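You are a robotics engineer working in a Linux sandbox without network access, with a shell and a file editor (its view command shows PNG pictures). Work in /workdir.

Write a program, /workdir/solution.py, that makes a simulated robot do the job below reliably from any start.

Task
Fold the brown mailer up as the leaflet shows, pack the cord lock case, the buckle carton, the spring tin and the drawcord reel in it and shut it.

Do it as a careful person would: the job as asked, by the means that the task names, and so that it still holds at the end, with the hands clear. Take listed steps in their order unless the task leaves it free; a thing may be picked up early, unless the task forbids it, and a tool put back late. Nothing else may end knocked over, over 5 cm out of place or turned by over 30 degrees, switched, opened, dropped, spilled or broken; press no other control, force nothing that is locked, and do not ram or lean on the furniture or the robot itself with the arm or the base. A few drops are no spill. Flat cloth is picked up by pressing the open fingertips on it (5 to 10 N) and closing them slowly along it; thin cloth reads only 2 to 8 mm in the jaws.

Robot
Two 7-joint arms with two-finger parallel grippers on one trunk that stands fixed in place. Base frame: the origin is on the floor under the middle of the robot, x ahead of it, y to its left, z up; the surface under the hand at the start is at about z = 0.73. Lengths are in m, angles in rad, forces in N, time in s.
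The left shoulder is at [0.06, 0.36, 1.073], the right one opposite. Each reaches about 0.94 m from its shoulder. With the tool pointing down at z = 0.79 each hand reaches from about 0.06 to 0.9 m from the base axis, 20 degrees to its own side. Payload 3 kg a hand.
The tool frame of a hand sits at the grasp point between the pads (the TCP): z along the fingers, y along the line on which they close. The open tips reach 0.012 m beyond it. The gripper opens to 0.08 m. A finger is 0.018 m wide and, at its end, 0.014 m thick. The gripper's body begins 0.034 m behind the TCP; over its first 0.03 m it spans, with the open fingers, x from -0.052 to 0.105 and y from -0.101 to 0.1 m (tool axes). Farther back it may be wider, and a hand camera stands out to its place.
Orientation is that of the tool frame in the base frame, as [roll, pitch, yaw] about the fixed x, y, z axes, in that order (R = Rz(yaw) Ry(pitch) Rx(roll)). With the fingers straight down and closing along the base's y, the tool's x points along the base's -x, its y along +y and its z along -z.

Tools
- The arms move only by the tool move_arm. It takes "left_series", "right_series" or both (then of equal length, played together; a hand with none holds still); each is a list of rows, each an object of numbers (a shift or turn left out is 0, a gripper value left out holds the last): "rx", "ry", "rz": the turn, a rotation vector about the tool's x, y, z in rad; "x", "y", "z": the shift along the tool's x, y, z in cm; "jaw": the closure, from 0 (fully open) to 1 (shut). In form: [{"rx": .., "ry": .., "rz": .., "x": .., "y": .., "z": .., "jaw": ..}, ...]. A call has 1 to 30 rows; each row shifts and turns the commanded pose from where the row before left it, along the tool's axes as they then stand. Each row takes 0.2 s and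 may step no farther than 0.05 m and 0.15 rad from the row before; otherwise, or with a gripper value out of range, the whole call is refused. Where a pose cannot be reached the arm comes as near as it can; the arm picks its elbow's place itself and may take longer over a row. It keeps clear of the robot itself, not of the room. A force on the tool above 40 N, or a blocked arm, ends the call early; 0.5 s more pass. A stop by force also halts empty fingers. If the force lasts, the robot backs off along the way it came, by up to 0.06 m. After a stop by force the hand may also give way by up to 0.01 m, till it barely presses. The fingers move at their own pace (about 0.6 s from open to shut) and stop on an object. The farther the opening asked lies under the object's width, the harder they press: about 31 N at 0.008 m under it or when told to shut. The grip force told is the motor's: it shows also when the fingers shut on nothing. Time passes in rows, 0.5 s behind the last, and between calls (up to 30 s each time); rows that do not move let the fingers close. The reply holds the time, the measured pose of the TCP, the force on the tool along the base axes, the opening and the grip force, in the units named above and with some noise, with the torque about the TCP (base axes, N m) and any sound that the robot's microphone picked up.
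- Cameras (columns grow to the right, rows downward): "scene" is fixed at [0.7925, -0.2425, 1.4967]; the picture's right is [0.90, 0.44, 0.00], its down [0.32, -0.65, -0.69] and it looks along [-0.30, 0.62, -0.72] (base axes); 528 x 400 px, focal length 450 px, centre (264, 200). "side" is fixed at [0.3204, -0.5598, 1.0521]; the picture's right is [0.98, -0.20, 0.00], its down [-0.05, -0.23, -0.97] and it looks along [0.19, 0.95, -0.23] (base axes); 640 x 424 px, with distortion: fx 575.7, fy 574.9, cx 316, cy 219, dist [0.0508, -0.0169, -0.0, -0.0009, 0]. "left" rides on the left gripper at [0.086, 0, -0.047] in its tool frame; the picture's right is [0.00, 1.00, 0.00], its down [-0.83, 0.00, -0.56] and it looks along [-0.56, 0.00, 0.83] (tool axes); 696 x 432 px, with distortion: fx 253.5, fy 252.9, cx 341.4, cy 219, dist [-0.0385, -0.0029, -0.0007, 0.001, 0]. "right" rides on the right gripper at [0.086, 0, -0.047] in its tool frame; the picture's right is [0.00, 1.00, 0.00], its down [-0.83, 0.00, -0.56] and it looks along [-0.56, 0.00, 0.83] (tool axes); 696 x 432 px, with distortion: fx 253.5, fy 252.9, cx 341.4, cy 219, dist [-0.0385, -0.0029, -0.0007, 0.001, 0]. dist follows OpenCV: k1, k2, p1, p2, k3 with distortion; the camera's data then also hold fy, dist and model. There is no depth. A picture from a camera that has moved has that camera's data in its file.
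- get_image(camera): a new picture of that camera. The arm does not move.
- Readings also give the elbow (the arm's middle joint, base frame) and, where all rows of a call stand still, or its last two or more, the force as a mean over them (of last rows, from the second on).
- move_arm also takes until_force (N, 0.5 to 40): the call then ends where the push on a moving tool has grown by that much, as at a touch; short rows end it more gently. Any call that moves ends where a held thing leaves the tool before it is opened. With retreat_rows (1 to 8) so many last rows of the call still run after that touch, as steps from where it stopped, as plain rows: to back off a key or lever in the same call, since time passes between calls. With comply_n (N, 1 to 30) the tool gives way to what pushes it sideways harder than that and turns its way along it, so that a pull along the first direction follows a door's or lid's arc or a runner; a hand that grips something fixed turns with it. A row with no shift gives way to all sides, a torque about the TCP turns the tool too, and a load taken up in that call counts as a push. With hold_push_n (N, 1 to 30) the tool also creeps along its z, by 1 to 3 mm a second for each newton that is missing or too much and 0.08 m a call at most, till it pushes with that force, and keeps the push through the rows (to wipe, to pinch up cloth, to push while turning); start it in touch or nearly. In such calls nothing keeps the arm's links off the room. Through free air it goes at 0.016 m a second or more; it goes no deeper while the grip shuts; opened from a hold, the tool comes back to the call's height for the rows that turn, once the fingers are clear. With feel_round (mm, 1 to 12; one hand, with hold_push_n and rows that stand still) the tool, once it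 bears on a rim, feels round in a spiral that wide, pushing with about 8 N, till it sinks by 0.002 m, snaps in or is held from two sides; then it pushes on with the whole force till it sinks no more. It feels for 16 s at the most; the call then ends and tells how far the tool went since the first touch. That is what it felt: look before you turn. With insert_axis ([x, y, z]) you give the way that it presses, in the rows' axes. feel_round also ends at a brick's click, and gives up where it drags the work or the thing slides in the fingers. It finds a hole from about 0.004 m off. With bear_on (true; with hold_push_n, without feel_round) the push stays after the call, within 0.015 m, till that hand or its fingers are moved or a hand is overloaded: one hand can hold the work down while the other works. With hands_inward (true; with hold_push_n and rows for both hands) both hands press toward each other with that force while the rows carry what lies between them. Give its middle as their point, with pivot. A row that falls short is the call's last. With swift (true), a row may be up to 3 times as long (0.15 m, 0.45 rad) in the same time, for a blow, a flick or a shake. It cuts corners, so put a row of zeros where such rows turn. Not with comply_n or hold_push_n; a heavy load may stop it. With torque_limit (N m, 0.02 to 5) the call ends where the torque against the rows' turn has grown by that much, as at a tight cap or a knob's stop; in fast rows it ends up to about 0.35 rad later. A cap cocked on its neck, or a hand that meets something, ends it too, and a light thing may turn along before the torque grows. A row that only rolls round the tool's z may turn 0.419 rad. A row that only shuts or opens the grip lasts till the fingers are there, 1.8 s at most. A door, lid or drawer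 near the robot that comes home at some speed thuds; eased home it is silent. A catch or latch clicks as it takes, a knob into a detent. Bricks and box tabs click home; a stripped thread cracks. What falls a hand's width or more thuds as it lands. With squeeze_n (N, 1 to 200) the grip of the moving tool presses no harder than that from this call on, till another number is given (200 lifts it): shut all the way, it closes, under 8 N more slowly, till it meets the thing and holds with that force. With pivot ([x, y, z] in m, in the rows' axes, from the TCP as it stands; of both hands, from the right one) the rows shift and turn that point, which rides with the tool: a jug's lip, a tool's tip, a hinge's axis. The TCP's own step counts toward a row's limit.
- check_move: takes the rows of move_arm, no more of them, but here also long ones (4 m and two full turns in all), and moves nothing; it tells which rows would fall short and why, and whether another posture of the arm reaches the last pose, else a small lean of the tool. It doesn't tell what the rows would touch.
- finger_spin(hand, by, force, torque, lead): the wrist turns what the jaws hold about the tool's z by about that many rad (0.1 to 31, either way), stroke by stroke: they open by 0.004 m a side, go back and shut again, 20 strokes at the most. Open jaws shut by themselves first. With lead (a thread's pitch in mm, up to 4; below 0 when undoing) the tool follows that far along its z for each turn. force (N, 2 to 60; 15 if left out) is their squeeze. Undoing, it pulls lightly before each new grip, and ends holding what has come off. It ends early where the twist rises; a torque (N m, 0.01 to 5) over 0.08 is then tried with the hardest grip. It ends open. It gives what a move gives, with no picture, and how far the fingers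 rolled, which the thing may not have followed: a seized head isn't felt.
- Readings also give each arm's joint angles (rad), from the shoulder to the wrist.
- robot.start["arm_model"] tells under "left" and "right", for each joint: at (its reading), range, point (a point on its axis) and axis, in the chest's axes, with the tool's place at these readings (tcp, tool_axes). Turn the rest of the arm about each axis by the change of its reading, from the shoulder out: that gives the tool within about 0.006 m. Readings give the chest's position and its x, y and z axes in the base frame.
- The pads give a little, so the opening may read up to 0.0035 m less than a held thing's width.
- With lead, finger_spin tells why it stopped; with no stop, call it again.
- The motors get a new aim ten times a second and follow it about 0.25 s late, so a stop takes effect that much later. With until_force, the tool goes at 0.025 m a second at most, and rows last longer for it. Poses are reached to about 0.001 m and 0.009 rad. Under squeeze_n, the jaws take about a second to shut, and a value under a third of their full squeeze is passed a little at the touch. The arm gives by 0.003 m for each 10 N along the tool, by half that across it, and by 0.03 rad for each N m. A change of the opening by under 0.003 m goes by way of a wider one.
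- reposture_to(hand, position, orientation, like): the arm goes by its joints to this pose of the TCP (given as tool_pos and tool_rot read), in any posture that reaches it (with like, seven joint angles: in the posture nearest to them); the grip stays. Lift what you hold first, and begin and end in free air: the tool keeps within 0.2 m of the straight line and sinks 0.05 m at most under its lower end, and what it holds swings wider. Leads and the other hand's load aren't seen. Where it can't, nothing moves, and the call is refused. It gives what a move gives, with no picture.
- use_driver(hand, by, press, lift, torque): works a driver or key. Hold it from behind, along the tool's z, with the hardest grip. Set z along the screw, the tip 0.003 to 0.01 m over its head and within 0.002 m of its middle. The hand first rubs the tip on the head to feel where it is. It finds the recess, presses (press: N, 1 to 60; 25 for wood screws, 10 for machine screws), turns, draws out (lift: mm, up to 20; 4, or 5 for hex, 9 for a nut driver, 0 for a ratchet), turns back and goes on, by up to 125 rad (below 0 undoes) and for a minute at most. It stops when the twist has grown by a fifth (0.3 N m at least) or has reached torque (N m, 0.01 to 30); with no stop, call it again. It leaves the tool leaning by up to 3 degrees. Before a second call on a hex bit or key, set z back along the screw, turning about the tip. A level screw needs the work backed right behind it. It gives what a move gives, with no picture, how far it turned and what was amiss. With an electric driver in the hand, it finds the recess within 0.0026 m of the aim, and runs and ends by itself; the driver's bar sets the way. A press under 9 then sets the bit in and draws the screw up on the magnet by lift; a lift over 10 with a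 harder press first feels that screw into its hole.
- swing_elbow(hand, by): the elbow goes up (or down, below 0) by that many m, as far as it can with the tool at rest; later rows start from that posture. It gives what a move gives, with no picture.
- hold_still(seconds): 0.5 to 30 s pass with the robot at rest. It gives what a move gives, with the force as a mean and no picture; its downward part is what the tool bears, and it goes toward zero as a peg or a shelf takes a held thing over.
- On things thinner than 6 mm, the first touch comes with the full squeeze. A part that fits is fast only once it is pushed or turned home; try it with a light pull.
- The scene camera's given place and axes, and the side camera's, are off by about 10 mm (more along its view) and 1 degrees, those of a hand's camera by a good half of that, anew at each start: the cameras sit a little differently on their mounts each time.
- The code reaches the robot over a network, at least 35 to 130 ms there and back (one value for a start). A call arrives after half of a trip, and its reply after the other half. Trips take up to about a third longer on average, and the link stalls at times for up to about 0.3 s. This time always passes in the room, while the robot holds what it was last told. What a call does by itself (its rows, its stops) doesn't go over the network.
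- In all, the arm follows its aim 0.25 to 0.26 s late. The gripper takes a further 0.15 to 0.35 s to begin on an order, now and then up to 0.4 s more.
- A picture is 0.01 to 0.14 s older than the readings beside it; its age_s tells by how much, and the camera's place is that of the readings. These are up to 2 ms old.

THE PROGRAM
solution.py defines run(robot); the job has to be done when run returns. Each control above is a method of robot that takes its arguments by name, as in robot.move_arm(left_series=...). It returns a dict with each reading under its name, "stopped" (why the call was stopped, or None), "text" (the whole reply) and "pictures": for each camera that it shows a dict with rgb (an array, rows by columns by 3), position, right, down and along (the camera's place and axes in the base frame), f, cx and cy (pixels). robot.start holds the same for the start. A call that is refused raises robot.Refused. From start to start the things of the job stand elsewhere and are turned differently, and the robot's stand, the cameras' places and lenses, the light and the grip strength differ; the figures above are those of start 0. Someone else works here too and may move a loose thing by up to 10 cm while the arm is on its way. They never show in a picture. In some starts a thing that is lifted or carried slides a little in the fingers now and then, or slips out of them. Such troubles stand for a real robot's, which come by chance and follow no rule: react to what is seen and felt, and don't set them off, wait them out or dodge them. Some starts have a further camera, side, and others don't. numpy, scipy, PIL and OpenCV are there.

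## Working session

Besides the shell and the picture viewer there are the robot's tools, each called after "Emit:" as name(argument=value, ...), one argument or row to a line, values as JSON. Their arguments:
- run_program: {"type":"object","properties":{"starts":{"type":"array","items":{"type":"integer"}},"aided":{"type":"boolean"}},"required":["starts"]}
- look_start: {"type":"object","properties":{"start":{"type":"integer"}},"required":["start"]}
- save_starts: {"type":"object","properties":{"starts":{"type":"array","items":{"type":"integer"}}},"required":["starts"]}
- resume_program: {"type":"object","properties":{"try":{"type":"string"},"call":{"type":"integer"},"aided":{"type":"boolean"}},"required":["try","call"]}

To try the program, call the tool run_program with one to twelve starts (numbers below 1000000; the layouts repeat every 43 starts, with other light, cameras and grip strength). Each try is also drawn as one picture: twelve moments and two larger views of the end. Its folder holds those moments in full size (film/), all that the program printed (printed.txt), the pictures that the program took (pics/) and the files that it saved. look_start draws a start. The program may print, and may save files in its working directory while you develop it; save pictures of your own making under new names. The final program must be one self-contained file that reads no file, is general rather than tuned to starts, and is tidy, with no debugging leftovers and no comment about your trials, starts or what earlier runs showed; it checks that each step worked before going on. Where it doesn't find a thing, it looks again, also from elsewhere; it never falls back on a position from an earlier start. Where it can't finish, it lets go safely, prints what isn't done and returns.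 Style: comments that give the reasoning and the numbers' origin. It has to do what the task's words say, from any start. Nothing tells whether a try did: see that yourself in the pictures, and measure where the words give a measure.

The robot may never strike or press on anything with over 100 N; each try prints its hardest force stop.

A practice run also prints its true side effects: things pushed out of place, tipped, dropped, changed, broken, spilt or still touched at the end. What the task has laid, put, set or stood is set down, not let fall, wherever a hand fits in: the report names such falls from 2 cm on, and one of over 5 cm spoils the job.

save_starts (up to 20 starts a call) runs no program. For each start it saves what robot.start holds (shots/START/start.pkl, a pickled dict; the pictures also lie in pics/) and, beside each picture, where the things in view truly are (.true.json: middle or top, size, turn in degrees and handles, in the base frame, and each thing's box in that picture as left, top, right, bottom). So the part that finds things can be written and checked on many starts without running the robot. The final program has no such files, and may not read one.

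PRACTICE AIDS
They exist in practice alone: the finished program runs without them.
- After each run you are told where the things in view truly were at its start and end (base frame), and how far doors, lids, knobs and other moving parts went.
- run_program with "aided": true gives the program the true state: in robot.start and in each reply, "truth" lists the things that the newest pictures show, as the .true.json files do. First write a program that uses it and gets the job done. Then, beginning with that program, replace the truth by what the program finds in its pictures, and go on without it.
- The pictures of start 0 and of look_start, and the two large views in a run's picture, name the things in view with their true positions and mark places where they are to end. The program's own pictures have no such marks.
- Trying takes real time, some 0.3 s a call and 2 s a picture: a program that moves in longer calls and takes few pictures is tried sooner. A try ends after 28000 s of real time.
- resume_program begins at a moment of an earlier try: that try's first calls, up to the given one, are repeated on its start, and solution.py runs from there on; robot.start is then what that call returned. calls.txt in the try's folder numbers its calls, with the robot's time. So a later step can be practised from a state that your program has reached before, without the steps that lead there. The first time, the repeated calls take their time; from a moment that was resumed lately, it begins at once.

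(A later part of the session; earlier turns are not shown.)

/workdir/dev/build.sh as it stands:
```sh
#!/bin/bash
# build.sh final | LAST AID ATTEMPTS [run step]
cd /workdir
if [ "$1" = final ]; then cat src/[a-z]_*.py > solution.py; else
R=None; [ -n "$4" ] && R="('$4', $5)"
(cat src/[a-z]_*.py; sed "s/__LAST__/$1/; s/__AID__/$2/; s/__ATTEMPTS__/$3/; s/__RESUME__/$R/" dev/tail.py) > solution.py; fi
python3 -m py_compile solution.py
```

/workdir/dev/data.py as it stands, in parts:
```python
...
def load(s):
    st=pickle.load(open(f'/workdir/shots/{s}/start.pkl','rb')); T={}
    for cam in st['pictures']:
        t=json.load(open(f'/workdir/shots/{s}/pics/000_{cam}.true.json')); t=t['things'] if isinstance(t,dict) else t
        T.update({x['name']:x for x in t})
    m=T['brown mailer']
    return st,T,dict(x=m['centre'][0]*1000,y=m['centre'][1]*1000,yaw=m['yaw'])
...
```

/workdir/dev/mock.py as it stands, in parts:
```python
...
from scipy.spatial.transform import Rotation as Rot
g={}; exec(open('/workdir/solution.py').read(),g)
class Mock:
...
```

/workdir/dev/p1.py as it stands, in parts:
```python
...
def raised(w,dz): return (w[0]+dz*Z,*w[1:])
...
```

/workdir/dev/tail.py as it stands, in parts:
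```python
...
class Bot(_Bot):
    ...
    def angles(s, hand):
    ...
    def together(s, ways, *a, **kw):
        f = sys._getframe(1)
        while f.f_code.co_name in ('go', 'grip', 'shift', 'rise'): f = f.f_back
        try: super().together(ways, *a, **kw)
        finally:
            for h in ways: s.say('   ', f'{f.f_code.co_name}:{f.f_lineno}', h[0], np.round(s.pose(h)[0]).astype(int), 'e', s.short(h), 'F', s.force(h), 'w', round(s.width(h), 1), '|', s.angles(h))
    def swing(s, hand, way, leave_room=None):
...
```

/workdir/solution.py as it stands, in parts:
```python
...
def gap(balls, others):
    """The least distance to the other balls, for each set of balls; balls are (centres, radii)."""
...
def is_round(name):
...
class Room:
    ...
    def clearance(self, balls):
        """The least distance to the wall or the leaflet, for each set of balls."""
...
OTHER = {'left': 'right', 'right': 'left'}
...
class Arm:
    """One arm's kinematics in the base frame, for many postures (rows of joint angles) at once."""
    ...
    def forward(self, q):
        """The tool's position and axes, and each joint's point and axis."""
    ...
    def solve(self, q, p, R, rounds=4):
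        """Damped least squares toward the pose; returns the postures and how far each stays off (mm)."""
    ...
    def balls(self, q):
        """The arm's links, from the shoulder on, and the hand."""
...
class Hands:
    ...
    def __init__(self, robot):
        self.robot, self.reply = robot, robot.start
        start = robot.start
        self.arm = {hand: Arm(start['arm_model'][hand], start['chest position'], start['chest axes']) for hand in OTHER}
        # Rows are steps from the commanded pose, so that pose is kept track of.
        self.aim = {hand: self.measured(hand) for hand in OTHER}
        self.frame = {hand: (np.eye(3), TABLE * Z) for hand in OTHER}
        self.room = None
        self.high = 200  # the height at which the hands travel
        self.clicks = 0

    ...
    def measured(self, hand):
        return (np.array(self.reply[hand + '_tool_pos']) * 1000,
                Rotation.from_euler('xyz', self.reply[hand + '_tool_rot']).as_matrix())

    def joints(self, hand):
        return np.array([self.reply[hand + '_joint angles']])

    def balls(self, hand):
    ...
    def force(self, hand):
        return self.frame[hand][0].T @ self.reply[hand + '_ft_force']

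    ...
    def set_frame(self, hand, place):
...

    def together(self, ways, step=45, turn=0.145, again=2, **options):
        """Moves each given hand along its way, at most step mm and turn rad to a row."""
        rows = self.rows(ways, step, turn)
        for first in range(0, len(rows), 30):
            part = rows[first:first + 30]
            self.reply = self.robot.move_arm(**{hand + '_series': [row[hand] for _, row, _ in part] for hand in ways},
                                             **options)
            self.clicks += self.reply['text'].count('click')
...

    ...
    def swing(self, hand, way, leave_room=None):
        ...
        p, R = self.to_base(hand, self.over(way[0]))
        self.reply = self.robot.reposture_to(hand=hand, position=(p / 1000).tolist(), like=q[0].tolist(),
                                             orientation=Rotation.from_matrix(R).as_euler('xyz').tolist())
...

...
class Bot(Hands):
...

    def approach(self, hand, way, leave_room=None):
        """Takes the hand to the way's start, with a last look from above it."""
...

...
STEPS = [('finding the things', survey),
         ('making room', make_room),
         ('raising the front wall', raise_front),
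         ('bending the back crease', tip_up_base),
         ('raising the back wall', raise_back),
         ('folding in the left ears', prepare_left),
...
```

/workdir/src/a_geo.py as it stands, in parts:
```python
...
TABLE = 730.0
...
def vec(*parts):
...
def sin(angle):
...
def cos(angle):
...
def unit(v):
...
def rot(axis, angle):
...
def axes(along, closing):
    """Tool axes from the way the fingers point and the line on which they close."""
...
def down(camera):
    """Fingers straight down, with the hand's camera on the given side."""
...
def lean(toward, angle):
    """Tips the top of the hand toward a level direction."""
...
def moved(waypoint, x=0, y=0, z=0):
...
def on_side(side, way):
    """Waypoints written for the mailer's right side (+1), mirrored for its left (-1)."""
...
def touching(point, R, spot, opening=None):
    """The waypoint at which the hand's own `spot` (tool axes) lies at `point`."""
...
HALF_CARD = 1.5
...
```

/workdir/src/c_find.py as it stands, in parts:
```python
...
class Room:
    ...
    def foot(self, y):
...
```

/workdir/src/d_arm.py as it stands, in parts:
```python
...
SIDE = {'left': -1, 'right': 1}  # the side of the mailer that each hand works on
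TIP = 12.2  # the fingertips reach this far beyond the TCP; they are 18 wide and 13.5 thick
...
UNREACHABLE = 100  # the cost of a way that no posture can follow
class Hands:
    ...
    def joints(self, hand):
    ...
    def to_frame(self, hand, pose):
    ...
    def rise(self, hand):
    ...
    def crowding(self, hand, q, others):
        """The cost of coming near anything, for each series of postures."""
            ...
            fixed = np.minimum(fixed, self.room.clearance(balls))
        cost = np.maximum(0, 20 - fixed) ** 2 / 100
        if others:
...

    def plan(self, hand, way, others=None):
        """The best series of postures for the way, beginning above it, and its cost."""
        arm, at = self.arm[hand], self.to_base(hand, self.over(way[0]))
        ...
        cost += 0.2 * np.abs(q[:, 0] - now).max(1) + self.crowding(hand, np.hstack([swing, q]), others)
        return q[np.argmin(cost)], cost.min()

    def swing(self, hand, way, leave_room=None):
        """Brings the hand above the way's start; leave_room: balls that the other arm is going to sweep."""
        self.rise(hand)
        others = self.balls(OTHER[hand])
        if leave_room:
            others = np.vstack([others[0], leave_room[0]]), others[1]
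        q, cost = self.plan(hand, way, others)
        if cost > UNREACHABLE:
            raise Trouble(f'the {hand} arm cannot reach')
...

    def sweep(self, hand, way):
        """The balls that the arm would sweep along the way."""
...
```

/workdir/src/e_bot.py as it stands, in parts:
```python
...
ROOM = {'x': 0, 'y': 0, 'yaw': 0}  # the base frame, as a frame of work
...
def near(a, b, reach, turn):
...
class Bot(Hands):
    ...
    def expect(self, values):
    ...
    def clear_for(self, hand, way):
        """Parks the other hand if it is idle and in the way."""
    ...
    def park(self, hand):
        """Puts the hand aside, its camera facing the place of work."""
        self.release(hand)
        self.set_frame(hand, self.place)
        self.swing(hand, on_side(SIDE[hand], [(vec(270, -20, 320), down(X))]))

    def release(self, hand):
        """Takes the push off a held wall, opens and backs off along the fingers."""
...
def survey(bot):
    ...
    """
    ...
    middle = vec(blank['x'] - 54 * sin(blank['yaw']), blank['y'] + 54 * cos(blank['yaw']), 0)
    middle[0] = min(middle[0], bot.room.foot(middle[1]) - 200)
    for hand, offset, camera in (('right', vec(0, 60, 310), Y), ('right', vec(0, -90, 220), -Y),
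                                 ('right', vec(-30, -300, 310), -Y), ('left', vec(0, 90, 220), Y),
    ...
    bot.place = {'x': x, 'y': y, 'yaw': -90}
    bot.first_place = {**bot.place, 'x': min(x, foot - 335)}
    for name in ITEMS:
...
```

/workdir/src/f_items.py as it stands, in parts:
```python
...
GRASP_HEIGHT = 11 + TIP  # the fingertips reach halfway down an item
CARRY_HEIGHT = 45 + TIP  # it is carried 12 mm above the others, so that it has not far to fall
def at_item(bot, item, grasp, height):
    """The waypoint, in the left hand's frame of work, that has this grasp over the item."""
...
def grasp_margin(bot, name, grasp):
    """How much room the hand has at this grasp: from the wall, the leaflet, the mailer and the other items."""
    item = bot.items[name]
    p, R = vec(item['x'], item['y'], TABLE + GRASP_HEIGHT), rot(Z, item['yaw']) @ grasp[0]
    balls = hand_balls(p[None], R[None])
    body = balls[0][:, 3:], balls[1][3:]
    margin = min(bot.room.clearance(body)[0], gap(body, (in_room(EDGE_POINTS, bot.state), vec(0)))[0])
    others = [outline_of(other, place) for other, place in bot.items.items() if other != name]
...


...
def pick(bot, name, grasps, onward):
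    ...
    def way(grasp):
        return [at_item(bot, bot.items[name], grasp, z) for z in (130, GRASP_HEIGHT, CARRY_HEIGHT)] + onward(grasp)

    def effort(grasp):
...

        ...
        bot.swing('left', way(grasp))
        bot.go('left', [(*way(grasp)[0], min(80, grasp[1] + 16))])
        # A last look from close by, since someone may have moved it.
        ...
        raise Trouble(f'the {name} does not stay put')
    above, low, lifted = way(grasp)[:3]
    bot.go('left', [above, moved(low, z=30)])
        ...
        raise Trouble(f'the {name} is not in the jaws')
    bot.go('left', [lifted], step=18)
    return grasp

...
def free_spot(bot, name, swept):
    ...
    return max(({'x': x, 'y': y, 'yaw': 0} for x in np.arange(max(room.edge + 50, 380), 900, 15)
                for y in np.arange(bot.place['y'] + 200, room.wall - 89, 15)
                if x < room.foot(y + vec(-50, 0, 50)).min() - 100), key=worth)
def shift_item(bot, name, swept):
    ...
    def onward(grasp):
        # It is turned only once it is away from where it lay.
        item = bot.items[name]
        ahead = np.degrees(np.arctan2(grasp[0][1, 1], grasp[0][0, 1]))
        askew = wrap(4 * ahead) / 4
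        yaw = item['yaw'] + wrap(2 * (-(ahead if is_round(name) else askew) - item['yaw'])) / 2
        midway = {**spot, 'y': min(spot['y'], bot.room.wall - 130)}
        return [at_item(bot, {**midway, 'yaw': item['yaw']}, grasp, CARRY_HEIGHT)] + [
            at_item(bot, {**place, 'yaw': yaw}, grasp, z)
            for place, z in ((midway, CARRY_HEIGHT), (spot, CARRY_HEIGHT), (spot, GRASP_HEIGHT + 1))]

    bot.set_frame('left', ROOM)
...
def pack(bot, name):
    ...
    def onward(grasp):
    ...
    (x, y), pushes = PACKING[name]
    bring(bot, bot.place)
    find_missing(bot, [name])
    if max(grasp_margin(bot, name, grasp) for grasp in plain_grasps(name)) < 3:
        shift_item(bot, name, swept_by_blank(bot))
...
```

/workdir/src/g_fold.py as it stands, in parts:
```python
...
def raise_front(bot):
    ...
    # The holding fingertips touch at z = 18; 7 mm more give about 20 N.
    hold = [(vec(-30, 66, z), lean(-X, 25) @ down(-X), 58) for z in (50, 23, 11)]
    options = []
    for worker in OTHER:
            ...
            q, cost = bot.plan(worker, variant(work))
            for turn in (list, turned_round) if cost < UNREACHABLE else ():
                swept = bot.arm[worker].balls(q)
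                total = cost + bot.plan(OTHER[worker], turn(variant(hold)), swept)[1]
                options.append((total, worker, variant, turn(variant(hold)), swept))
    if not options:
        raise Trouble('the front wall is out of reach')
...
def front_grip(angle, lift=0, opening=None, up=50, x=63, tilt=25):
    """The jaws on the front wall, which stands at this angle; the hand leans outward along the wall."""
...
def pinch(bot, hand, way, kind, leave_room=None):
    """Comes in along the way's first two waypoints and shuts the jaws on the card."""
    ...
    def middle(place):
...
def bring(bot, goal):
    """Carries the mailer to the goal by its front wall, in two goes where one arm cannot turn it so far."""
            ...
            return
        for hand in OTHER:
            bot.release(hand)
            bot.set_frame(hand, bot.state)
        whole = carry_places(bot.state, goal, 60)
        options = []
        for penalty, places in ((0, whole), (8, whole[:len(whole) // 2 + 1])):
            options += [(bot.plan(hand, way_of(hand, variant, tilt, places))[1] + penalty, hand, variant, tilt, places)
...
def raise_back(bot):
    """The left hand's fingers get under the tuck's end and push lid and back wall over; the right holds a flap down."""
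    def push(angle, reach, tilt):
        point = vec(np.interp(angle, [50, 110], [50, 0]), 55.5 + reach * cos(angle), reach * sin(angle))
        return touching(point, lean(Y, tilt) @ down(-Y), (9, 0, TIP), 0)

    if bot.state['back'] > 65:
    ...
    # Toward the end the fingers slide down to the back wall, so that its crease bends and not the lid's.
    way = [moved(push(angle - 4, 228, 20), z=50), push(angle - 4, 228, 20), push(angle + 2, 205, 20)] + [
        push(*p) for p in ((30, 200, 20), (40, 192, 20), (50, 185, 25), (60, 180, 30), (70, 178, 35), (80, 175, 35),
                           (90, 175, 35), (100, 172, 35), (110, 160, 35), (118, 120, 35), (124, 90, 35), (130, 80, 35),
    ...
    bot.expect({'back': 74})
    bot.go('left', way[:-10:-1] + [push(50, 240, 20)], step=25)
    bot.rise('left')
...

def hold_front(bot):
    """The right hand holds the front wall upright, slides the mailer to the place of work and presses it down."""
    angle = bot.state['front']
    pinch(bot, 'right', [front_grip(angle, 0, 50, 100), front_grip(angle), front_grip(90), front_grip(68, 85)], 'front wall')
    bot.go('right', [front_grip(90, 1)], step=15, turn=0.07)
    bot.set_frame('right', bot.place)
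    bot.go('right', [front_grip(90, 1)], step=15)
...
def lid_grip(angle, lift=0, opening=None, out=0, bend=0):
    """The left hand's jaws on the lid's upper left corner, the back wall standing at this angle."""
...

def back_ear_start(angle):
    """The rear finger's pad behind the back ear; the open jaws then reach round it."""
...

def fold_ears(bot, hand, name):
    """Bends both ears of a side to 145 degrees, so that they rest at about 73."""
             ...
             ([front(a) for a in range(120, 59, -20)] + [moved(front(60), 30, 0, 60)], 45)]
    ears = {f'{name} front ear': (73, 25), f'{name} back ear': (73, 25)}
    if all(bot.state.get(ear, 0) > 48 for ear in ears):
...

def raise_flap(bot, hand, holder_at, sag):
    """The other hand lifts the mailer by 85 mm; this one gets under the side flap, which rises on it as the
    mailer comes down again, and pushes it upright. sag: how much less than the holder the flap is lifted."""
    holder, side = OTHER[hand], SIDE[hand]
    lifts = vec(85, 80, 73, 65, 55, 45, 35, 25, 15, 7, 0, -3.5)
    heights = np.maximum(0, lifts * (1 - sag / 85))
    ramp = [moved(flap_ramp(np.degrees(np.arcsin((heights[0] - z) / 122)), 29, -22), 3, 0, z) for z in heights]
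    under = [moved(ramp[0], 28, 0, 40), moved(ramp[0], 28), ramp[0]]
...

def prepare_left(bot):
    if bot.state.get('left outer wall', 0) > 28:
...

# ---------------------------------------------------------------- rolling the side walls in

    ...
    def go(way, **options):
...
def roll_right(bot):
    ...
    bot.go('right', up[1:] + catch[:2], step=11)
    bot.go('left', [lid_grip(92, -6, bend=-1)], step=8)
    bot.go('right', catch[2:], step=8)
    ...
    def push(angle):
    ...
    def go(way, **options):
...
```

```bash
cd /workdir/dev; cat > mock2.py <<'E'
"""kinematics-only check of src/ over the layouts: mock2.py [-v] starts..."""
import sys,glob,time,os
os.environ['OMP_NUM_THREADS']=os.environ['OPENBLAS_NUM_THREADS']='1'
from data import *
exec(compile(''.join(open(f).read() for f in sorted(glob.glob('/workdir/src/[a-z]_*.py'))),'/workdir/solution.py','exec'))
cv2.setNumThreads(1)
np.set_printoptions(precision=1,suppress=True,linewidth=200)
VERB='-v' in sys.argv
class Mock:
    class Refused(Exception): pass
    def __init__(s,n):
        s.st,s.T,s.m=load(n); st=s.st; s.arm={h:Arm(st['arm_model'][h],st['chest position'],st['chest axes']) for h in OTHER}
        s.q={h:np.array([st[h+'_joint angles']]) for h in OTHER}; s.w={h:.08 for h in OTHER}; s.t=0; s.cmd={h:[x[0] for x in s.arm[h].forward(s.q[h])[:2]] for h in OTHER}
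        s.start=dict(st,**s.reply()); s.reset(); s.bot=None
    def reset(s): s.g=s.c=999; s.cost=0; s.slack=9; s.jump=0
    def reply(s):
        r=dict(stopped=None,text='click click',clock=s.t)
        for h,a in s.arm.items():
            p,R,_,_=a.forward(s.q[h]); r.update({h+'_tool_pos':p[0]/1000,h+'_tool_rot':Rotation.from_matrix(R[0]).as_euler('xyz'),h+'_ft_force':[0,0,0],h+'_width':s.w[h],h+'_joint angles':s.q[h][0]})
        return r
    def check(s):
        B={h:s.arm[h].balls(s.q[h]) for h in OTHER}; g=gap(B['left'],B['right'])[0]; c=min(s.bot.room.clearance(b)[0] for b in B.values())
        s.g=min(s.g,g); s.c=min(s.c,c); s.slack=min(s.slack,*[np.minimum(s.q[h]-a.low,a.high-s.q[h]).min() for h,a in s.arm.items()])
        if VERB and min(g,c)<0:
            f=sys._getframe(1)
            while f.f_code.co_name in('go','grip','shift','rise','together','move_arm','reposture_to','swing','approach'): f=f.f_back
            print('     near',f.f_code.co_name,f.f_lineno,round(g),round(c))
    def move_arm(s,left_series=None,right_series=None,**kw):
        S={h:x for h,x in(('left',left_series),('right',right_series)) if x}
        for i in range(max(map(len,S.values()))):
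            for h,x in S.items():
                row=x[i]; p,R=s.cmd[h]; d=np.array([row.get(c,0) for c in'xyz'])*10; rv=[row.get('r'+c,0) for c in'xyz']
                assert np.linalg.norm(d)<=50 and np.linalg.norm(rv)<=.15
                s.cmd[h]=p+R@d,R@Rotation.from_rotvec(rv).as_matrix(); q,_=s.arm[h].solve(s.q[h],*s.cmd[h],10); s.jump=max(s.jump,np.abs(q-s.q[h]).max()); s.q[h]=q
                if 'jaw' in row: s.w[h]=.08*(1-row['jaw'])
            s.t+=.2; s.check()
        s.t+=.6; return s.reply()
    def reposture_to(s,hand,position,orientation,like):
        s.cmd[hand]=np.array(position)*1000,Rotation.from_euler('xyz',orientation).as_matrix(); q0=s.q[hand]; q1,_=s.arm[hand].solve(np.array([like]),*s.cmd[hand],10)
        for u in np.linspace(0,1,12): s.q[hand]=q0+(q1-q0)*u; s.check()
        s.t+=3; s.cost=max(s.cost,s.bot.lastcost); return s.reply()
    def hold_still(s,seconds): s.t+=seconds; return s.reply()
_Bot=Bot
class Bot(_Bot):
    def plan(s,*a): r=super().plan(*a); s.lastcost=r[1]; return r
    def shot(s,hand,picture=None): return super().shot(hand,s.robot.st['pictures'][hand]) if s.robot.t==0 else s.first[hand]
    def look(s,hands,doubt=None):
        for h in hands: s.set_frame(h,s.state)
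    def spot(s,name,shots,area):
        if name not in s.items: t=s.robot.T[name]; s.items[name]=dict(x=t['centre'][0]*1000,y=t['centre'][1]*1000,yaw=0 if is_round(name) else t['yaw'])
        return True
    def width(s,hand):
        f=sys._getframe(1); return f.f_locals['grasp'][1] if 'grasp' in f.f_locals else super().width(hand)
still_pinched=lambda *a:None
_shift=shift_item
def shift_item(bot,name,swept): bot.shifts+=name[0]; return _shift(bot,name,swept)
for n in [int(a) for a in sys.argv[1:] if a!='-v']:
    r=Mock(n); bot=r.bot=Bot(r); bot.first={h:bot.shot(h) for h in OTHER}; bot.shifts=''
    find_blank=lambda shots:r.m; fine_fit=lambda *a:(r.m,1); o=''; t0=time.time()
    for i,(name,step) in enumerate(STEPS):
        r.reset(); t=r.t; c=time.time()
        try: step(bot)
        except Trouble as e: o+=f' !!{i} {e}'; break
        if VERB: print(i,name,f'sim {r.t-t:.0f} cpu {time.time()-c:.1f} cost {r.cost:.1f} gap {r.g:.0f} room {r.c:.0f} slack {r.slack:.2f} jump {r.jump:.2f}')
        bad=(f'c{r.cost:.0f}'*int(r.cost>12)+f'g{r.g:.0f}'*int(r.g<5)+f'r{r.c:.0f}'*int(r.c<5)+f's{r.slack:.2f}'*int(r.slack<.03)+f'j{r.jump:.1f}'*int(r.jump>.6))
        if bad: o+=f' {i}:{bad}'
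    print(n,f"X{bot.first_place['x']:.0f}/{bot.place['x']:.0f} Y{bot.place['y']:.0f} sim {r.t:.0f} cpu {time.time()-t0:.0f} [{bot.shifts}]",o,flush=True)
E
python3 mock2.py -v 0 2>&1 | uniq | tail -60
```

```text
     near survey 929 288 -10
     near survey 929 263 -10
     near survey 929 260 -10
     near survey 929 234 -10
     near survey 929 211 -10
     near survey 929 191 -10
     near survey 929 176 -10
     near survey 929 152 -10
     near survey 929 140 -10
     near survey 929 145 -10
     near survey 929 160 -10
     near survey 929 140 -10
     near survey 929 149 -10
     near survey 929 158 -10
     near survey 929 152 -10
     near survey 929 153 -10
     near survey 929 164 -10
     near survey 929 183 -10
     near survey 929 211 -10
     near survey 929 237 -10
     near survey 929 262 -10
     near survey 929 289 -10
     near survey 929 319 -10
     near survey 929 333 -10
     near survey 929 346 -10
     near survey 929 358 -10
     near survey 929 370 -10
     near survey 929 383 -10
     near survey 929 396 -10
     near survey 929 406 -10
     near survey 929 413 -10
     near survey 929 421 -10
     near survey 929 428 -10
     near survey 929 436 -10
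0 finding the things sim 18 cpu 5.3 cost 3.8 gap 115 room -10 slack 0.18 jump 0.00
1 making room sim 0 cpu 0.1 cost 0.0 gap 999 room 999 slack 9.00 jump 0.00
2 raising the front wall sim 39 cpu 2.7 cost 4.7 gap 18 room 80 slack 0.21 jump 0.38
3 bending the back crease sim 50 cpu 2.7 cost 89.1 gap 8 room 80 slack 0.21 jump 0.29
4 raising the back wall sim 41 cpu 0.8 cost 0.7 gap 48 room 32 slack 0.45 jump 0.29
5 folding in the left ears sim 60 cpu 1.8 cost 10.6 gap 43 room 30 slack 0.04 jump 0.57
6 folding in the right ears sim 60 cpu 1.6 cost 1.4 gap 73 room 113 slack 0.21 jump 0.42
7 rolling in the right wall sim 35 cpu 1.0 cost 17.5 gap 30 room 167 slack 0.14 jump 0.32
8 rolling in the left wall sim 48 cpu 1.0 cost 5.2 gap 11 room 124 slack 0.36 jump 0.27
9 packing the spring tin sim 23 cpu 1.5 cost 0.5 gap 53 room 19 slack 0.36 jump 0.15
10 packing the cord lock case sim 20 cpu 1.0 cost 0.3 gap 53 room 111 slack 0.29 jump 0.14
11 packing the buckle carton sim 22 cpu 1.4 cost 0.4 gap 104 room 134 slack 0.36 jump 0.13
12 packing the drawcord reel sim 19 cpu 2.1 cost 3.2 gap 104 room 18 slack 0.13 jump 0.17
13 bending the tuck sim 26 cpu 0.9 cost 4.7 gap 132 room 134 slack 0.26 jump 0.23
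14 bending the left wing sim 17 cpu 0.4 cost 0.4 gap 155 room 54 slack 0.37 jump 0.18
15 bending the right wing sim 29 cpu 0.6 cost 2.0 gap 155 room 67 slack 0.32 jump 0.19
16 shutting the lid sim 43 cpu 0.8 cost 1.9 gap 67 room 64 slack 0.21 jump 0.19
0 X429/490 Y124 sim 550 cpu 26 []  0:r-10 3:c89 7:c17
```

```bash
cd /workdir/src; python3 - <<'E'
s=open('d_arm.py').read()
s=s.replace('''    def plan(self, hand, way, others=None):
        """The best series of postures for the way, beginning above it, and its cost."""''','''    def plan(self, hand, way, others=None, leave_room=None):
        """The best series of postures for the way, beginning above it, and its cost.

        others: balls to keep clear of all the way; leave_room: balls that the other arm sweeps afterward.
        """''')
s=s.replace('''        return q[np.argmin(cost)], cost.min()''','''        if leave_room:
            cost += self.crowding(hand, q[:, -1:], leave_room)
        return q[np.argmin(cost)], cost.min()''')
s=s.replace('''        """Brings the hand above the way's start; leave_room: balls that the other arm is going to sweep."""
        self.rise(hand)
        others = self.balls(OTHER[hand])
        if leave_room:
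            others = np.vstack([others[0], leave_room[0]]), others[1]
        q, cost = self.plan(hand, way, others)
''','''        """Brings the hand above the way's start."""
        self.rise(hand)
        q, cost = self.plan(hand, way, self.balls(OTHER[hand]), leave_room)
''')
open('d_arm.py','w').write(s)
s=open('g_fold.py').read()
s=s.replace("turn(variant(hold)), swept)[1]","turn(variant(hold)), None, swept)[1]")
open('g_fold.py','w').write(s)
E
cd ../dev; sed -i 's/r.reset(); t=r.t/r.reset(); t=r.t/; s/int(r.c<5)/int(r.c<5 and i>0)/' mock2.py; (python3 mock2.py $(seq 0 2 42) > /tmp/m0.txt 2>&1 & python3 mock2.py $(seq 1 2 42) > /tmp/m1.txt 2>&1; wait); sort -n /tmp/m0.txt /tmp/m1.txt
```

```text
                ~~~~~~~~~~~~~~~^^^^^
                ~~~~~~~~~~~~~~~^^^^^
    print(n,f"X{bot.first_place['x']:.0f}/{bot.place['x']:.0f} Y{bot.place['y']:.0f} sim {r.t:.0f} cpu {time.time()-t0:.0f} [{bot.shifts}]",o,flush=True)
    print(n,f"X{bot.first_place['x']:.0f}/{bot.place['x']:.0f} Y{bot.place['y']:.0f} sim {r.t:.0f} cpu {time.time()-t0:.0f} [{bot.shifts}]",o,flush=True)
  File "/workdir/dev/mock2.py", line 67, in <module>
  File "/workdir/dev/mock2.py", line 67, in <module>
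0 X429/490 Y124 sim 550 cpu 25 []  7:c17
Traceback (most recent call last):
Traceback (most recent call last):
TypeError: 'NoneType' object is not subscriptable
TypeError: 'NoneType' object is not subscriptable
1 X433/490 Y84 sim 570 cpu 27 [c]  1:c13r-15 2:r-15 5:c30
2 X497/505 Y36 sim 143 cpu 15 [sc]  2:c21g-27 !!4 the left arm cannot reach
3 X485/490 Y188 sim 133 cpu 12 [c]  0:c13s0.03 !!4 the left arm cannot reach
4 X465/490 Y34 sim 130 cpu 14 [b]  2:r-20 3:c15g-26 !!4 the left arm cannot reach
5 X379/490 Y134 sim 252 cpu 19 [sd]  2:s0.00 3:s0.00 5:j0.8 !!6 the right hand fell short
6 X407/490 Y136 sim 239 cpu 17 [b]  1:r-0 2:r-0 3:c22g-26j0.9 5:s0.02j0.7 !!6 the right hand fell short
7 X397/490 Y124 sim 250 cpu 18 [cb]  1:r4 2:c24g-28 5:c13j0.8 !!6 the right hand fell short
8 X455/490 Y78 sim 117 cpu 11 []  2:g3 3:c18g-19 !!4 the left arm cannot reach
9 X441/490 Y82 sim 115 cpu 11 []  !!4 the left arm cannot reach
10 X389/490 Y32 sim 552 cpu 26 []  4:j0.7 5:c20r-36s0.00 6:s0.00j0.8 13:r-17 14:r-17
11 X490/490 Y26 sim 118 cpu 10 []  !!4 the left arm cannot reach
12 X395/490 Y142 sim 220 cpu 12 []  5:s0.02j0.7 !!6 the right hand fell short
13 X490/490 Y24 sim 114 cpu 10 []  2:g3 !!4 the left arm cannot reach
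14 X417/490 Y30 sim 128 cpu 11 [b]  2:c13g-9 !!4 the left arm cannot reach
16 X403/490 Y30 sim 553 cpu 24 []  3:s0.01 5:c35r-28 13:r-17 14:r-17
18 X401/490 Y24 sim 569 cpu 25 [s]  1:c36r-39 2:r-29 3:r-29 5:c19r-44s0.00 6:s0.00j0.6 13:r-19 14:r-19
20 X403/490 Y128 sim 234 cpu 13 [s]  1:c30r-21 2:c12g-5r-21 5:c13j0.7 !!6 the right hand fell short
22 X483/490 Y40 sim 113 cpu 9 []  2:c15g-13 !!4 the left arm cannot reach
24 X377/490 Y34 sim 568 cpu 26 [c]  2:g-10 5:c64r-26 13:r-16 14:r-16
26 X449/490 Y30 sim 117 cpu 8 []  !!4 the left arm cannot reach
28 X459/490 Y36 sim 117 cpu 8 []  2:g1 3:c21g-27 !!4 the left arm cannot reach
30 X349/484 Y82 sim 551 cpu 23 []  2:g1j0.6 3:c18g-20 4:j0.7 5:c71 7:c13
32 X477/490 Y32 sim 97 cpu 7 []  !!4 the left arm cannot reach
```

```bash
cd /workdir/dev; python3 - <<'E'
s=open('mock2.py').read()
s=s.replace("print('     near',f.f_code.co_name,f.f_lineno,round(g),round(c))","""key=(f.f_code.co_name,f.f_lineno,'arm' if g<c else 'room'); b=B['left']; wl=s.bot.room.wall-b[0][0,:,1]-b[1]
            D=np.linalg.norm(B['left'][0][0][:,None]-B['right'][0][0],axis=2)-b[1][:,None]-b[1]
            if min(g,c)<s.near.get(key,(0,))[0]: s.near[key]=(round(min(g,c)),tuple(map(int,np.unravel_index(D.argmin(),D.shape))) if g<c else ('wall',int(wl.argmin()),round(wl.min())),s.q['left'][0],s.q['right'][0])""")
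s=s.replace("def reset(s): s.g","def reset(s): s.near={}; s.g")
s=s.replace("        except Trouble as e: o+=f' !!{i} {e}'; break\n","""        except Trouble as e:
            o+=f' !!{i} {e}'
            if VERB: import traceback; print([(f.name,f.lineno) for f in traceback.extract_tb(e.__traceback__)],r.q)
            break
        for k,v in r.near.items(): print('     ',k,v)
""").replace("print(n,f\"X{","bot.place=bot.place or ROOM; bot.first_place=bot.first_place or ROOM; print(n,f\"X{")
open('mock2.py','w').write(s)
E
./build.sh final; (python3 mock2.py -v 10 15 2 > /tmp/m0.txt 2>&1 & python3 mock2.py -v 12 6 34 > /tmp/m1.txt 2>&1; wait); cat /tmp/m0.txt /tmp/m1.txt | cut -c1-250
```

```text
0 finding the things sim 18 cpu 4.4 cost 3.0 gap 70 room 49 slack 0.11 jump 0.00
1 making room sim 0 cpu 0.1 cost 0.0 gap 999 room 999 slack 9.00 jump 0.00
2 raising the front wall sim 39 cpu 2.5 cost 4.4 gap 11 room 32 slack 0.29 jump 0.44
3 bending the back crease sim 50 cpu 2.3 cost 5.4 gap 28 room 62 slack 0.28 jump 0.46
4 raising the back wall sim 41 cpu 0.6 cost 1.8 gap 48 room 33 slack 0.17 jump 0.73
      ('fold_ears', 1453, 'room') (-36, ('wall', 3, -36), array([ 1.2, -0.5, -0.9,  2.5, -0.5,  1. ,  0.7]), array([ 2.7, -0.8, -2.3,  2.4, -1.3,  0.1, -0.1]))
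      ('raise_flap', 1480, 'room') (-36, ('wall', 3, -36), array([ 1.2, -0.5, -0.9,  2.5, -0.5,  1. ,  0.7]), array([ 2.7, -0.8, -2.3,  2.4, -1.3,  0.1, -0.1]))
5 folding in the left ears sim 60 cpu 1.7 cost 20.1 gap 43 room -36 slack 0.00 jump 0.51
6 folding in the right ears sim 60 cpu 1.2 cost 2.5 gap 73 room 107 slack 0.00 jump 0.76
7 rolling in the right wall sim 35 cpu 0.6 cost 9.1 gap 30 room 114 slack 0.40 jump 0.37
8 rolling in the left wall sim 48 cpu 0.8 cost 5.2 gap 11 room 65 slack 0.36 jump 0.43
9 packing the spring tin sim 21 cpu 1.6 cost 0.2 gap 52 room 91 slack 0.38 jump 0.10
10 packing the cord lock case sim 23 cpu 1.1 cost 1.8 gap 52 room 33 slack 0.41 jump 0.16
11 packing the buckle carton sim 21 cpu 0.9 cost 0.4 gap 104 room 62 slack 0.38 jump 0.13
12 packing the drawcord reel sim 20 cpu 1.7 cost 1.7 gap 104 room 9 slack 0.26 jump 0.14
      ('bend_tuck', 1642, 'room') (-17, ('wall', 3, -17), array([ 1.4, -0.4, -1. ,  2.6,  1.7,  0.4, -0.2]), array([-0.5,  0.8,  0.7,  2.3,  1.5,  0.9,  0.2]))
13 bending the tuck sim 26 cpu 0.7 cost 5.1 gap 132 room -17 slack 0.14 jump 0.28
      ('bend_wing', 1662, 'room') (-17, ('wall', 3, -17), array([ 1.4, -0.4, -1. ,  2.6,  1.7,  0.4, -0.2]), array([-0.5,  0.8,  0.7,  2.3,  1.5,  0.9,  0.2]))
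14 bending the left wing sim 17 cpu 0.3 cost 0.7 gap 155 room -17 slack 0.23 jump 0.20
15 bending the right wing sim 29 cpu 0.6 cost 1.4 gap 155 room 33 slack 0.22 jump 0.21
16 shutting the lid sim 43 cpu 0.5 cost 1.8 gap 67 room 28 slack 0.28 jump 0.19
10 X389/490 Y32 sim 552 cpu 21 []  4:j0.7 5:c20r-36s0.00 6:s0.00j0.8 13:r-17 14:r-17
[('<module>', 64), ('survey', 931), ('swing', 755)] {'left': array([[ 0. , -1. , -0.4,  2.8, -0.3,  1.3, -0.1]]), 'right': array([[ 0.6,  0.4,  0.1,  1.5, -0. ,  1.2,  0.7]])}
15 X0/0 Y0 sim 0 cpu 1 []  !!0 the right arm cannot reach
0 finding the things sim 18 cpu 3.8 cost 5.9 gap 115 room 16 slack 0.12 jump 0.00
1 making room sim 28 cpu 2.4 cost 3.1 gap 368 room 8 slack 0.42 jump 0.17
      ('raise_front', 1218, 'arm') (-27, (7, 28), array([0.1, 0.9, 0.4, 1.8, 0.2, 0.6, 1.2]), array([-0.2,  0.5,  1. ,  2.2, -0.7,  1. , -1. ]))
      ('raise_front', 1219, 'arm') (-2, (7, 7), array([0.1, 0.9, 0.4, 1.8, 0.2, 0.6, 1.2]), array([-0.1,  1. ,  0.9,  2.1, -1.3,  0.8, -0.6]))
      ('raise_front', 1220, 'arm') (-3, (7, 7), array([0.1, 0.9, 0.4, 1.8, 0.2, 0.6, 1.2]), array([-0.1,  1. ,  0.9,  2.1, -1.3,  0.8, -0.7]))
      ('raise_front', 1226, 'arm') (-4, (7, 7), array([0.1, 0.9, 0.4, 1.8, 0.2, 0.6, 1.2]), array([-0.1,  1. ,  0.9,  2.1, -1.3,  0.8, -0.7]))
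      ('raise_front', 1229, 'arm') (-1, (7, 7), array([0.1, 0.9, 0.4, 1.8, 0.2, 0.6, 1.2]), array([-0.1,  1. ,  0.9,  2.1, -1.3,  0.8, -0.6]))
2 raising the front wall sim 39 cpu 2.1 cost 21.3 gap -27 room 121 slack 0.42 jump 0.11
3 bending the back crease sim 50 cpu 2.4 cost 1.2 gap 33 room 65 slack 0.43 jump 0.34
[('<module>', 64), ('raise_back', 1366), ('approach', 851), ('swing', 755)] {'left': array([[-0.3,  0.3,  0.4,  2.1,  0.5,  0.7, -1.8]]), 'right': array([[ 0.3,  0.6,  0.2,  2.3,  1. ,  0.2, -2.1]])}
2 X497/505 Y36 sim 143 cpu 11 [sc]  2:c21g-27 !!4 the left arm cannot reach
0 finding the things sim 18 cpu 4.6 cost 4.4 gap 23 room 100 slack 0.20 jump 0.00
1 making room sim 0 cpu 0.1 cost 0.0 gap 999 room 999 slack 9.00 jump 0.00
2 raising the front wall sim 39 cpu 1.7 cost 4.9 gap 12 room 100 slack 0.34 jump 0.39
3 bending the back crease sim 49 cpu 2.2 cost 2.2 gap 35 room 85 slack 0.34 jump 0.22
4 raising the back wall sim 41 cpu 0.7 cost 0.9 gap 48 room 34 slack 0.39 jump 0.24
5 folding in the left ears sim 60 cpu 2.1 cost 11.3 gap 28 room 50 slack 0.02 jump 0.67
[('<module>', 64), ('prepare_right', 1514), ('fold_ears', 1450), ('approach', 851), ('swing', 752), ('rise', 701), ('go', 689), ('together', 667)] {'left': array([[ 0.1,  0.3, -0. ,  2.2,  1. ,  1. ,  0.9]]), 'right': array([[ 1.3,  0.3, -0.6,  1.9, 
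12 X395/490 Y142 sim 220 cpu 12 []  5:s0.02j0.7 !!6 the right hand fell short
0 finding the things sim 18 cpu 4.8 cost 2.9 gap 65 room 84 slack 0.21 jump 0.00
      ('shift_item', 1098, 'room') (0, ('wall', 29, 0), array([-0.7,  0. ,  0.3,  2.5, -0. ,  0.7, -0.4]), array([ 0.7, -0.3, -0.1,  2.5, -0. ,  1. , -1. ]))
1 making room sim 15 cpu 2.2 cost 4.5 gap 384 room -0 slack 0.33 jump 0.13
      ('raise_front', 1214, 'room') (0, ('wall', 29, 0), array([-0.7,  0. ,  0.3,  2.5, -0. ,  0.7, -0.4]), array([ 1.2,  0.7, -0.2,  2. , -0.7,  0.3, -1.5]))
      ('raise_front', 1215, 'room') (0, ('wall', 29, 0), array([-0.7,  0. ,  0.3,  2.5, -0. ,  0.7, -0.4]), array([ 1.2,  0.8, -0.2,  1.9, -0.8,  0.3, -1.4]))
      ('raise_front', 1217, 'room') (0, ('wall', 29, 0), array([-0.7,  0. ,  0.3,  2.5, -0. ,  0.7, -0.4]), array([ 1.2,  0.8, -0.2,  1.9, -0.8,  0.3, -1.4]))
      ('raise_front', 1218, 'room') (0, ('wall', 29, 0), array([-0.7,  0. ,  0.3,  2.5, -0. ,  0.7, -0.4]), array([ 1.2,  0.8, -0.2,  1.9, -0.8,  0.3, -1.4]))
2 raising the front wall sim 39 cpu 1.8 cost 3.2 gap 18 room -0 slack 0.36 jump 0.22
      ('pinch', 1247, 'arm') (-26, (7, 33), array([-0.1, -0.4, -0. ,  2.5, -0. ,  1. , -1.7]), array([ 0.9,  0.9,  0.4,  1.2, -0.3,  1.2, -2. ]))
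3 bending the back crease sim 52 cpu 3.1 cost 22.3 gap -26 room 80 slack 0.28 jump 0.85
4 raising the back wall sim 41 cpu 0.5 cost 0.7 gap 48 room 35 slack 0.41 jump 0.33
5 folding in the left ears sim 60 cpu 1.7 cost 11.6 gap 39 room 43 slack 0.02 jump 0.68
[('<module>', 64), ('prepare_right', 1514), ('fold_ears', 1450), ('approach', 851), ('swing', 752), ('rise', 701), ('go', 689), ('together', 667)] {'left': array([[ 0.1,  0.3, -0. ,  2.2,  1. ,  1. ,  0.9]]), 'right': array([[ 1.3,  0.3, -0.7,  1.9, 
6 X407/490 Y136 sim 239 cpu 15 [b]  1:r-0 2:r-0 3:c22g-26j0.9 5:s0.02j0.7 !!6 the right hand fell short
[('<module>', 64), ('survey', 931), ('swing', 755)] {'left': array([[-0.2, -0.8,  0. ,  2.8,  0. ,  1.1, -0.2]]), 'right': array([[ 0.7,  0.4,  0.1,  1.8, -0. ,  0.9,  0.8]])}
34 X0/0 Y0 sim 0 cpu 1 []  !!0 the right arm cannot reach
```

```bash
cd /workdir/src; python3 - <<'E'
import re
def sub(f,a,b,n=1):
    s=open(f).read(); assert s.count(a)>=1,(f,a); open(f,'w').write(s.replace(a,b))
sub('d_arm.py','cost = np.maximum(0, 20 - fixed) ** 2 / 100','cost = np.maximum(0, 20 - fixed) ** 2 / 60')
sub('e_bot.py','''        """Puts the hand aside, its camera facing the place of work."""
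        self.release(hand)
        self.set_frame(hand, self.place)
        self.swing(hand, on_side(SIDE[hand], [(vec(270, -20, 320), down(X))]))
''','''        """Draws the hand back, to before its shoulder."""
        self.release(hand)
        self.set_frame(hand, ROOM)
        self.swing(hand, [(vec(320, min(450, self.room.wall - 150) if hand == 'left' else -350, 380), down(-X))])
''')
sub('e_bot.py','''        for hand in OTHER:
            self.park(hand)
        self.look(OTHER''','''        for hand in OTHER:
            self.set_frame(hand, self.place)
            way = on_side(SIDE[hand], [(vec(200, -10, 310), down(X))])
            self.clear_for(hand, way)
            self.swing(hand, way)
        self.look(OTHER''')
sub('e_bot.py','''    middle[0] = min(middle[0], bot.room.foot(middle[1]) - 200)
''','''    middle = np.minimum(middle, vec(min(510, bot.room.foot(middle[1]) - 200), 130, 0))  # within both arms' reach
''')
sub('f_items.py','''        return [at_item(bot, bot.items[name], grasp, z) for z in (130, GRASP_HEIGHT, CARRY_HEIGHT)] + onward(grasp)
''','''        item = bot.items[name]
        clear = {**item, 'y': min(item['y'], bot.room.wall - 130)}  # where the hand can turn beside the wall
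        return [at_item(bot, place, grasp, z) for place, z in
                ((clear, 150), (item, 130), (item, GRASP_HEIGHT), (item, CARRY_HEIGHT), (clear, CARRY_HEIGHT))] + onward(grasp)
''')
sub('f_items.py',"bot.go('left', [(*way(grasp)[0], min(80, grasp[1] + 16))])","bot.go('left', [(*w, min(80, grasp[1] + 16)) for w in way(grasp)[:2]])")
sub('f_items.py',"above, low, lifted = way(grasp)[:3]","above, low, *lifted = way(grasp)[1:5]")
sub('f_items.py',"bot.go('left', [lifted], step=18)","bot.go('left', lifted, step=18)")
sub('f_items.py',"room.wall - 89, 15)","room.wall - 124, 15)")
sub('f_items.py','''        # It is turned only once it is away from where it lay.
        item = bot.items[name]
        ahead''','''        item = bot.items[name]
        ahead''')
sub('f_items.py','''        midway = {**spot, 'y': min(spot['y'], bot.room.wall - 130)}
        return [at_item(bot, {**midway, 'yaw': item['yaw']}, grasp, CARRY_HEIGHT)] + [
            at_item(bot, {**place, 'yaw': yaw}, grasp, z)
            for place, z in ((midway, CARRY_HEIGHT), (spot, CARRY_HEIGHT), (spot, GRASP_HEIGHT + 1))]
''','''        return [at_item(bot, {**spot, 'yaw': yaw}, grasp, z) for z in (CARRY_HEIGHT, GRASP_HEIGHT + 1)]
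''')
sub('g_fold.py','''    hold = [(vec(-30, 66, z), lean(-X, 25) @ down(-X), 58) for z in (50, 23, 11)]
''','''    holds = [turn([(vec(x, y, z), lean(away, 25) @ down(away), 58) for z in (50, 23, 11)])
             for x, y, away in ((35, 35, Y), (-30, 66, -X)) for turn in (list, turned_round)]
''')
sub('g_fold.py','''            for turn in (list, turned_round) if cost < UNREACHABLE else ():
                swept = bot.arm[worker].balls(q)
                total = cost + bot.plan(OTHER[worker], turn(variant(hold)), None, swept)[1]
                options.append((total, worker, variant, turn(variant(hold)), swept))
''','''            for hold in holds if cost < UNREACHABLE else ():
                swept = bot.arm[worker].balls(q)
                total = cost + bot.plan(OTHER[worker], variant(hold), None, swept)[1]
                options.append((total, worker, variant, variant(hold), swept))
''')
sub('g_fold.py','''    def push(angle, reach, tilt):
        point = vec(np.interp(angle, [50, 110], [50, 0]), 55.5 + reach * cos(angle), reach * sin(angle))
        return touching(point, lean(Y, tilt) @ down(-Y), (9, 0, TIP), 0)
''','''    def push(angle, reach, tilt):
        return touching(vec(0, 55.5 + reach * cos(angle), reach * sin(angle)), lean(Y, tilt) @ down(-Y), (9, 0, TIP), 0)
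''')
sub('g_fold.py','''[moved(push(angle - 4, 228, 20), z=50), push(angle - 4, 228, 20), push(angle + 2, 205, 20)] + [
        push(*p) for p in ((30, 200, 20), (40, 192, 20)''','''[moved(push(angle - 5, 226, 12), z=50), push(angle - 5, 226, 12), push(angle, 205, 15)] + [
        push(*p) for p in ((30, 200, 18), (40, 192, 20)''')
sub('g_fold.py',"push(50, 240, 20)]","push(55, 215, 20)]")
sub('e_bot.py',"bot.first_place = {**bot.place, 'x': min(x, foot - 335)}","bot.first_place = {**bot.place, 'x': min(max(420, bot.room.edge + 55), foot - 335)}")
s=open('g_fold.py').read()
i=s.index('def hold_front'); j=s.index('def back_ear_start')
s=s[:i]+'''def lid_grip(hand, angle, lift=0, opening=None, out=0, bend=0):
    """The jaws on the lid's upper corner, the back wall standing at this angle."""
    Q, way_in = rot(X, angle + bend), unit([-1, -1, 0])
    crease = vec(0, 55.5, HALF_CARD + lift) + rot(X, angle) @ Y * 58
    return on_side(SIDE[hand], [(crease + Q @ (vec(74, 99.5, 0) - out * way_in), Q @ axes(way_in, -Z), opening)])[0]


def hold_lid(bot, hand):
    """Takes the lid's corner, where the hand is out of the other's way, slides the mailer to the place of work
    and presses it down."""
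    if bot.holding.get(hand) == 'lid':
        return
    if not near(bot.state, bot.place, 200, 15):
        bring(bot, bot.place)
    angle, bend = bot.state['back'], bot.state.get('lid', 0)
    bot.set_frame(hand, bot.state)
    way = [lid_grip(hand, angle, 0, 60, 70, bend), lid_grip(hand, angle, bend=bend)]
    shift = rot(Z, -bot.state['yaw']) @ vec(bot.place['x'] - bot.state['x'], bot.place['y'] - bot.state['y'], 0)
    pinch(bot, hand, way + [moved(lid_grip(hand, *p), *shift) for p in ((92, 0), (70, 85))], 'lid')
    if not near(bot.state, bot.place, 15, 4):
        bot.release(OTHER[hand])
        bot.set_frame(hand, bot.place)
        bot.go(hand, [lid_grip(hand, angle, 2, bend=bend)], step=15, turn=0.05)
        bot.expect(bot.place)
    bot.go(hand, [lid_grip(hand, angle, -4, bend=bend)], step=2)
    bot.go(hand, [lid_grip(hand, 82, -4)], step=6)
    bot.expect({'back': 82, 'lid': 0})


'''+s[j:]
i=s.index('def raise_flap'); j=s.index('# ---------------------------------------------------------------- rolling')
r=s[i:j]; r=r[:r.index('def prepare_left')]
r=r.replace('hand, holder_at, sag):','hand):').replace(''' sag: how much less than the holder the flap is lifted."""
''','''"""
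    def holder_at(lift):
        # Aloft, the back wall is let lean back, or the base would hang down.
        return lid_grip(holder, np.interp(lift, [0, 40], [78, 70]), lift)

''').replace("np.maximum(0, lifts * (1 - sag / 85))","np.maximum(0, 0.92 * lifts)").replace("29, -22)","29, -15)")
r+='''def prepare_side(bot, hand):
    """Folds in the ears of this hand's side, and leaves the side flap resting half raised."""
    holder = OTHER[hand]
    if bot.state.get(f'{hand} outer wall', 0) > 28:
        return
    hold_lid(bot, holder)
    fold_ears(bot, hand)
    raise_flap(bot, hand)
    # If the lid has slid in the jaws, it is taken anew for the next step.
    if np.abs(bot.to_frame(holder, (vec(bot.state['x'], bot.state['y'], TABLE), np.eye(3)))[0]).max() > 5:
        bot.release(holder)


'''
s=s[:i]+r+s[j:]
s=s.replace("def fold_ears(bot, hand, name):","def fold_ears(bot, hand):").replace("{f'{name} front ear': (73, 25), f'{name} back ear': (73, 25)}","{f'{hand} front ear': (73, 25), f'{hand} back ear': (73, 25)}")
s=s.replace('''    bring(bot, bot.place)
    hold_lid(bot)
    up =''','''    hold_lid(bot, 'left')
    up =''').replace("[lid_grip(92, -6, bend=-1)]","[lid_grip('left', 92, -6, bend=-1)]")
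s=s.replace('''    hold_front(bot)
''','''    angle = bot.state['front']
    pinch(bot, 'right', [front_grip(angle, 0, 50, 100), front_grip(angle)], 'front wall')
    bot.go('right', [front_grip(90, -3.5)] * 2, step=2)
''')
open('g_fold.py','w').write(s)
sub('h_run.py','prepare_left',"lambda bot: prepare_side(bot, 'left')"); sub('h_run.py','prepare_right',"lambda bot: prepare_side(bot, 'right')")
sub('../dev/tail.py',"'|', s.angles(h))","'|', s.angles(h), 'q', s.joints(h)[0])")
E
cd ../dev; ./build.sh final; python3 - <<'E'
from data import *
st=load(0)[0]; print(np.round(st['arm_model']['left']['range'],2).tolist(), st['arm_model']['left']['axis'])
E
(python3 mock2.py 10 15 2 4 18 30 > /tmp/m0.txt 2>&1 & python3 mock2.py 12 6 34 3 5 24 > /tmp/m1.txt 2>&1; wait); cat /tmp/m0.txt /tmp/m1.txt | cut -c1-250
```

```text
[[-2.86, 2.86], [-1.73, 1.73], [-2.86, 2.86], [0.1, 3.04], [-2.86, 2.86], [-0.58, 3.12], [-3.65, 2.08]] [[0.0, 0.0, -1.0], [-0.4869, 0.8735, 0.0], [0.4232, 0.2359, -0.8748], [-0.4855, 0.8742, 0.0009], [-0.7568, -0.4208, 0.5001], [-0.4859, 0.874, 0.0], [0.0001, 0.0, 1.0]]
10 X389/490 Y32 sim 54 cpu 10 []  !!2 the left hand fell short
15 X449/529 Y78 sim 573 cpu 35 [b] 
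2 X425/505 Y36 sim 565 cpu 27 [s]  2:c15g-13 5:r-35
4 X420/490 Y34 sim 568 cpu 33 [b]  1:r-9 2:r-9 4:j0.7 5:c14r-56 13:r-16 14:r-16
18 X401/490 Y24 sim 568 cpu 30 [s]  1:c31r-22 2:c31g-45 5:r-50 6:j0.6 13:r-18 14:r-18
30 X349/484 Y82 sim 553 cpu 28 []  2:s0.00j0.6 3:s0.00 4:j0.7 5:r-15j0.8 7:c17
12 X395/490 Y142 sim 550 cpu 29 []  5:c15s0.00j0.7 7:c32
6 X407/490 Y136 sim 569 cpu 30 [b]  3:c29g-39j0.9 5:c15s0.00j0.7 7:c29 12:c45
34 X449/529 Y84 sim 557 cpu 26 [] 
3 X420/490 Y188 sim 93 cpu 11 [c]  !!3 the left hand fell short
5 X379/490 Y134 sim 82 cpu 12 [sd]  !!2 the right hand fell short
24 X377/490 Y34 sim 570 cpu 32 [c]  2:g-10 5:c14r-57 6:j0.6 13:r-17 14:r-17
```

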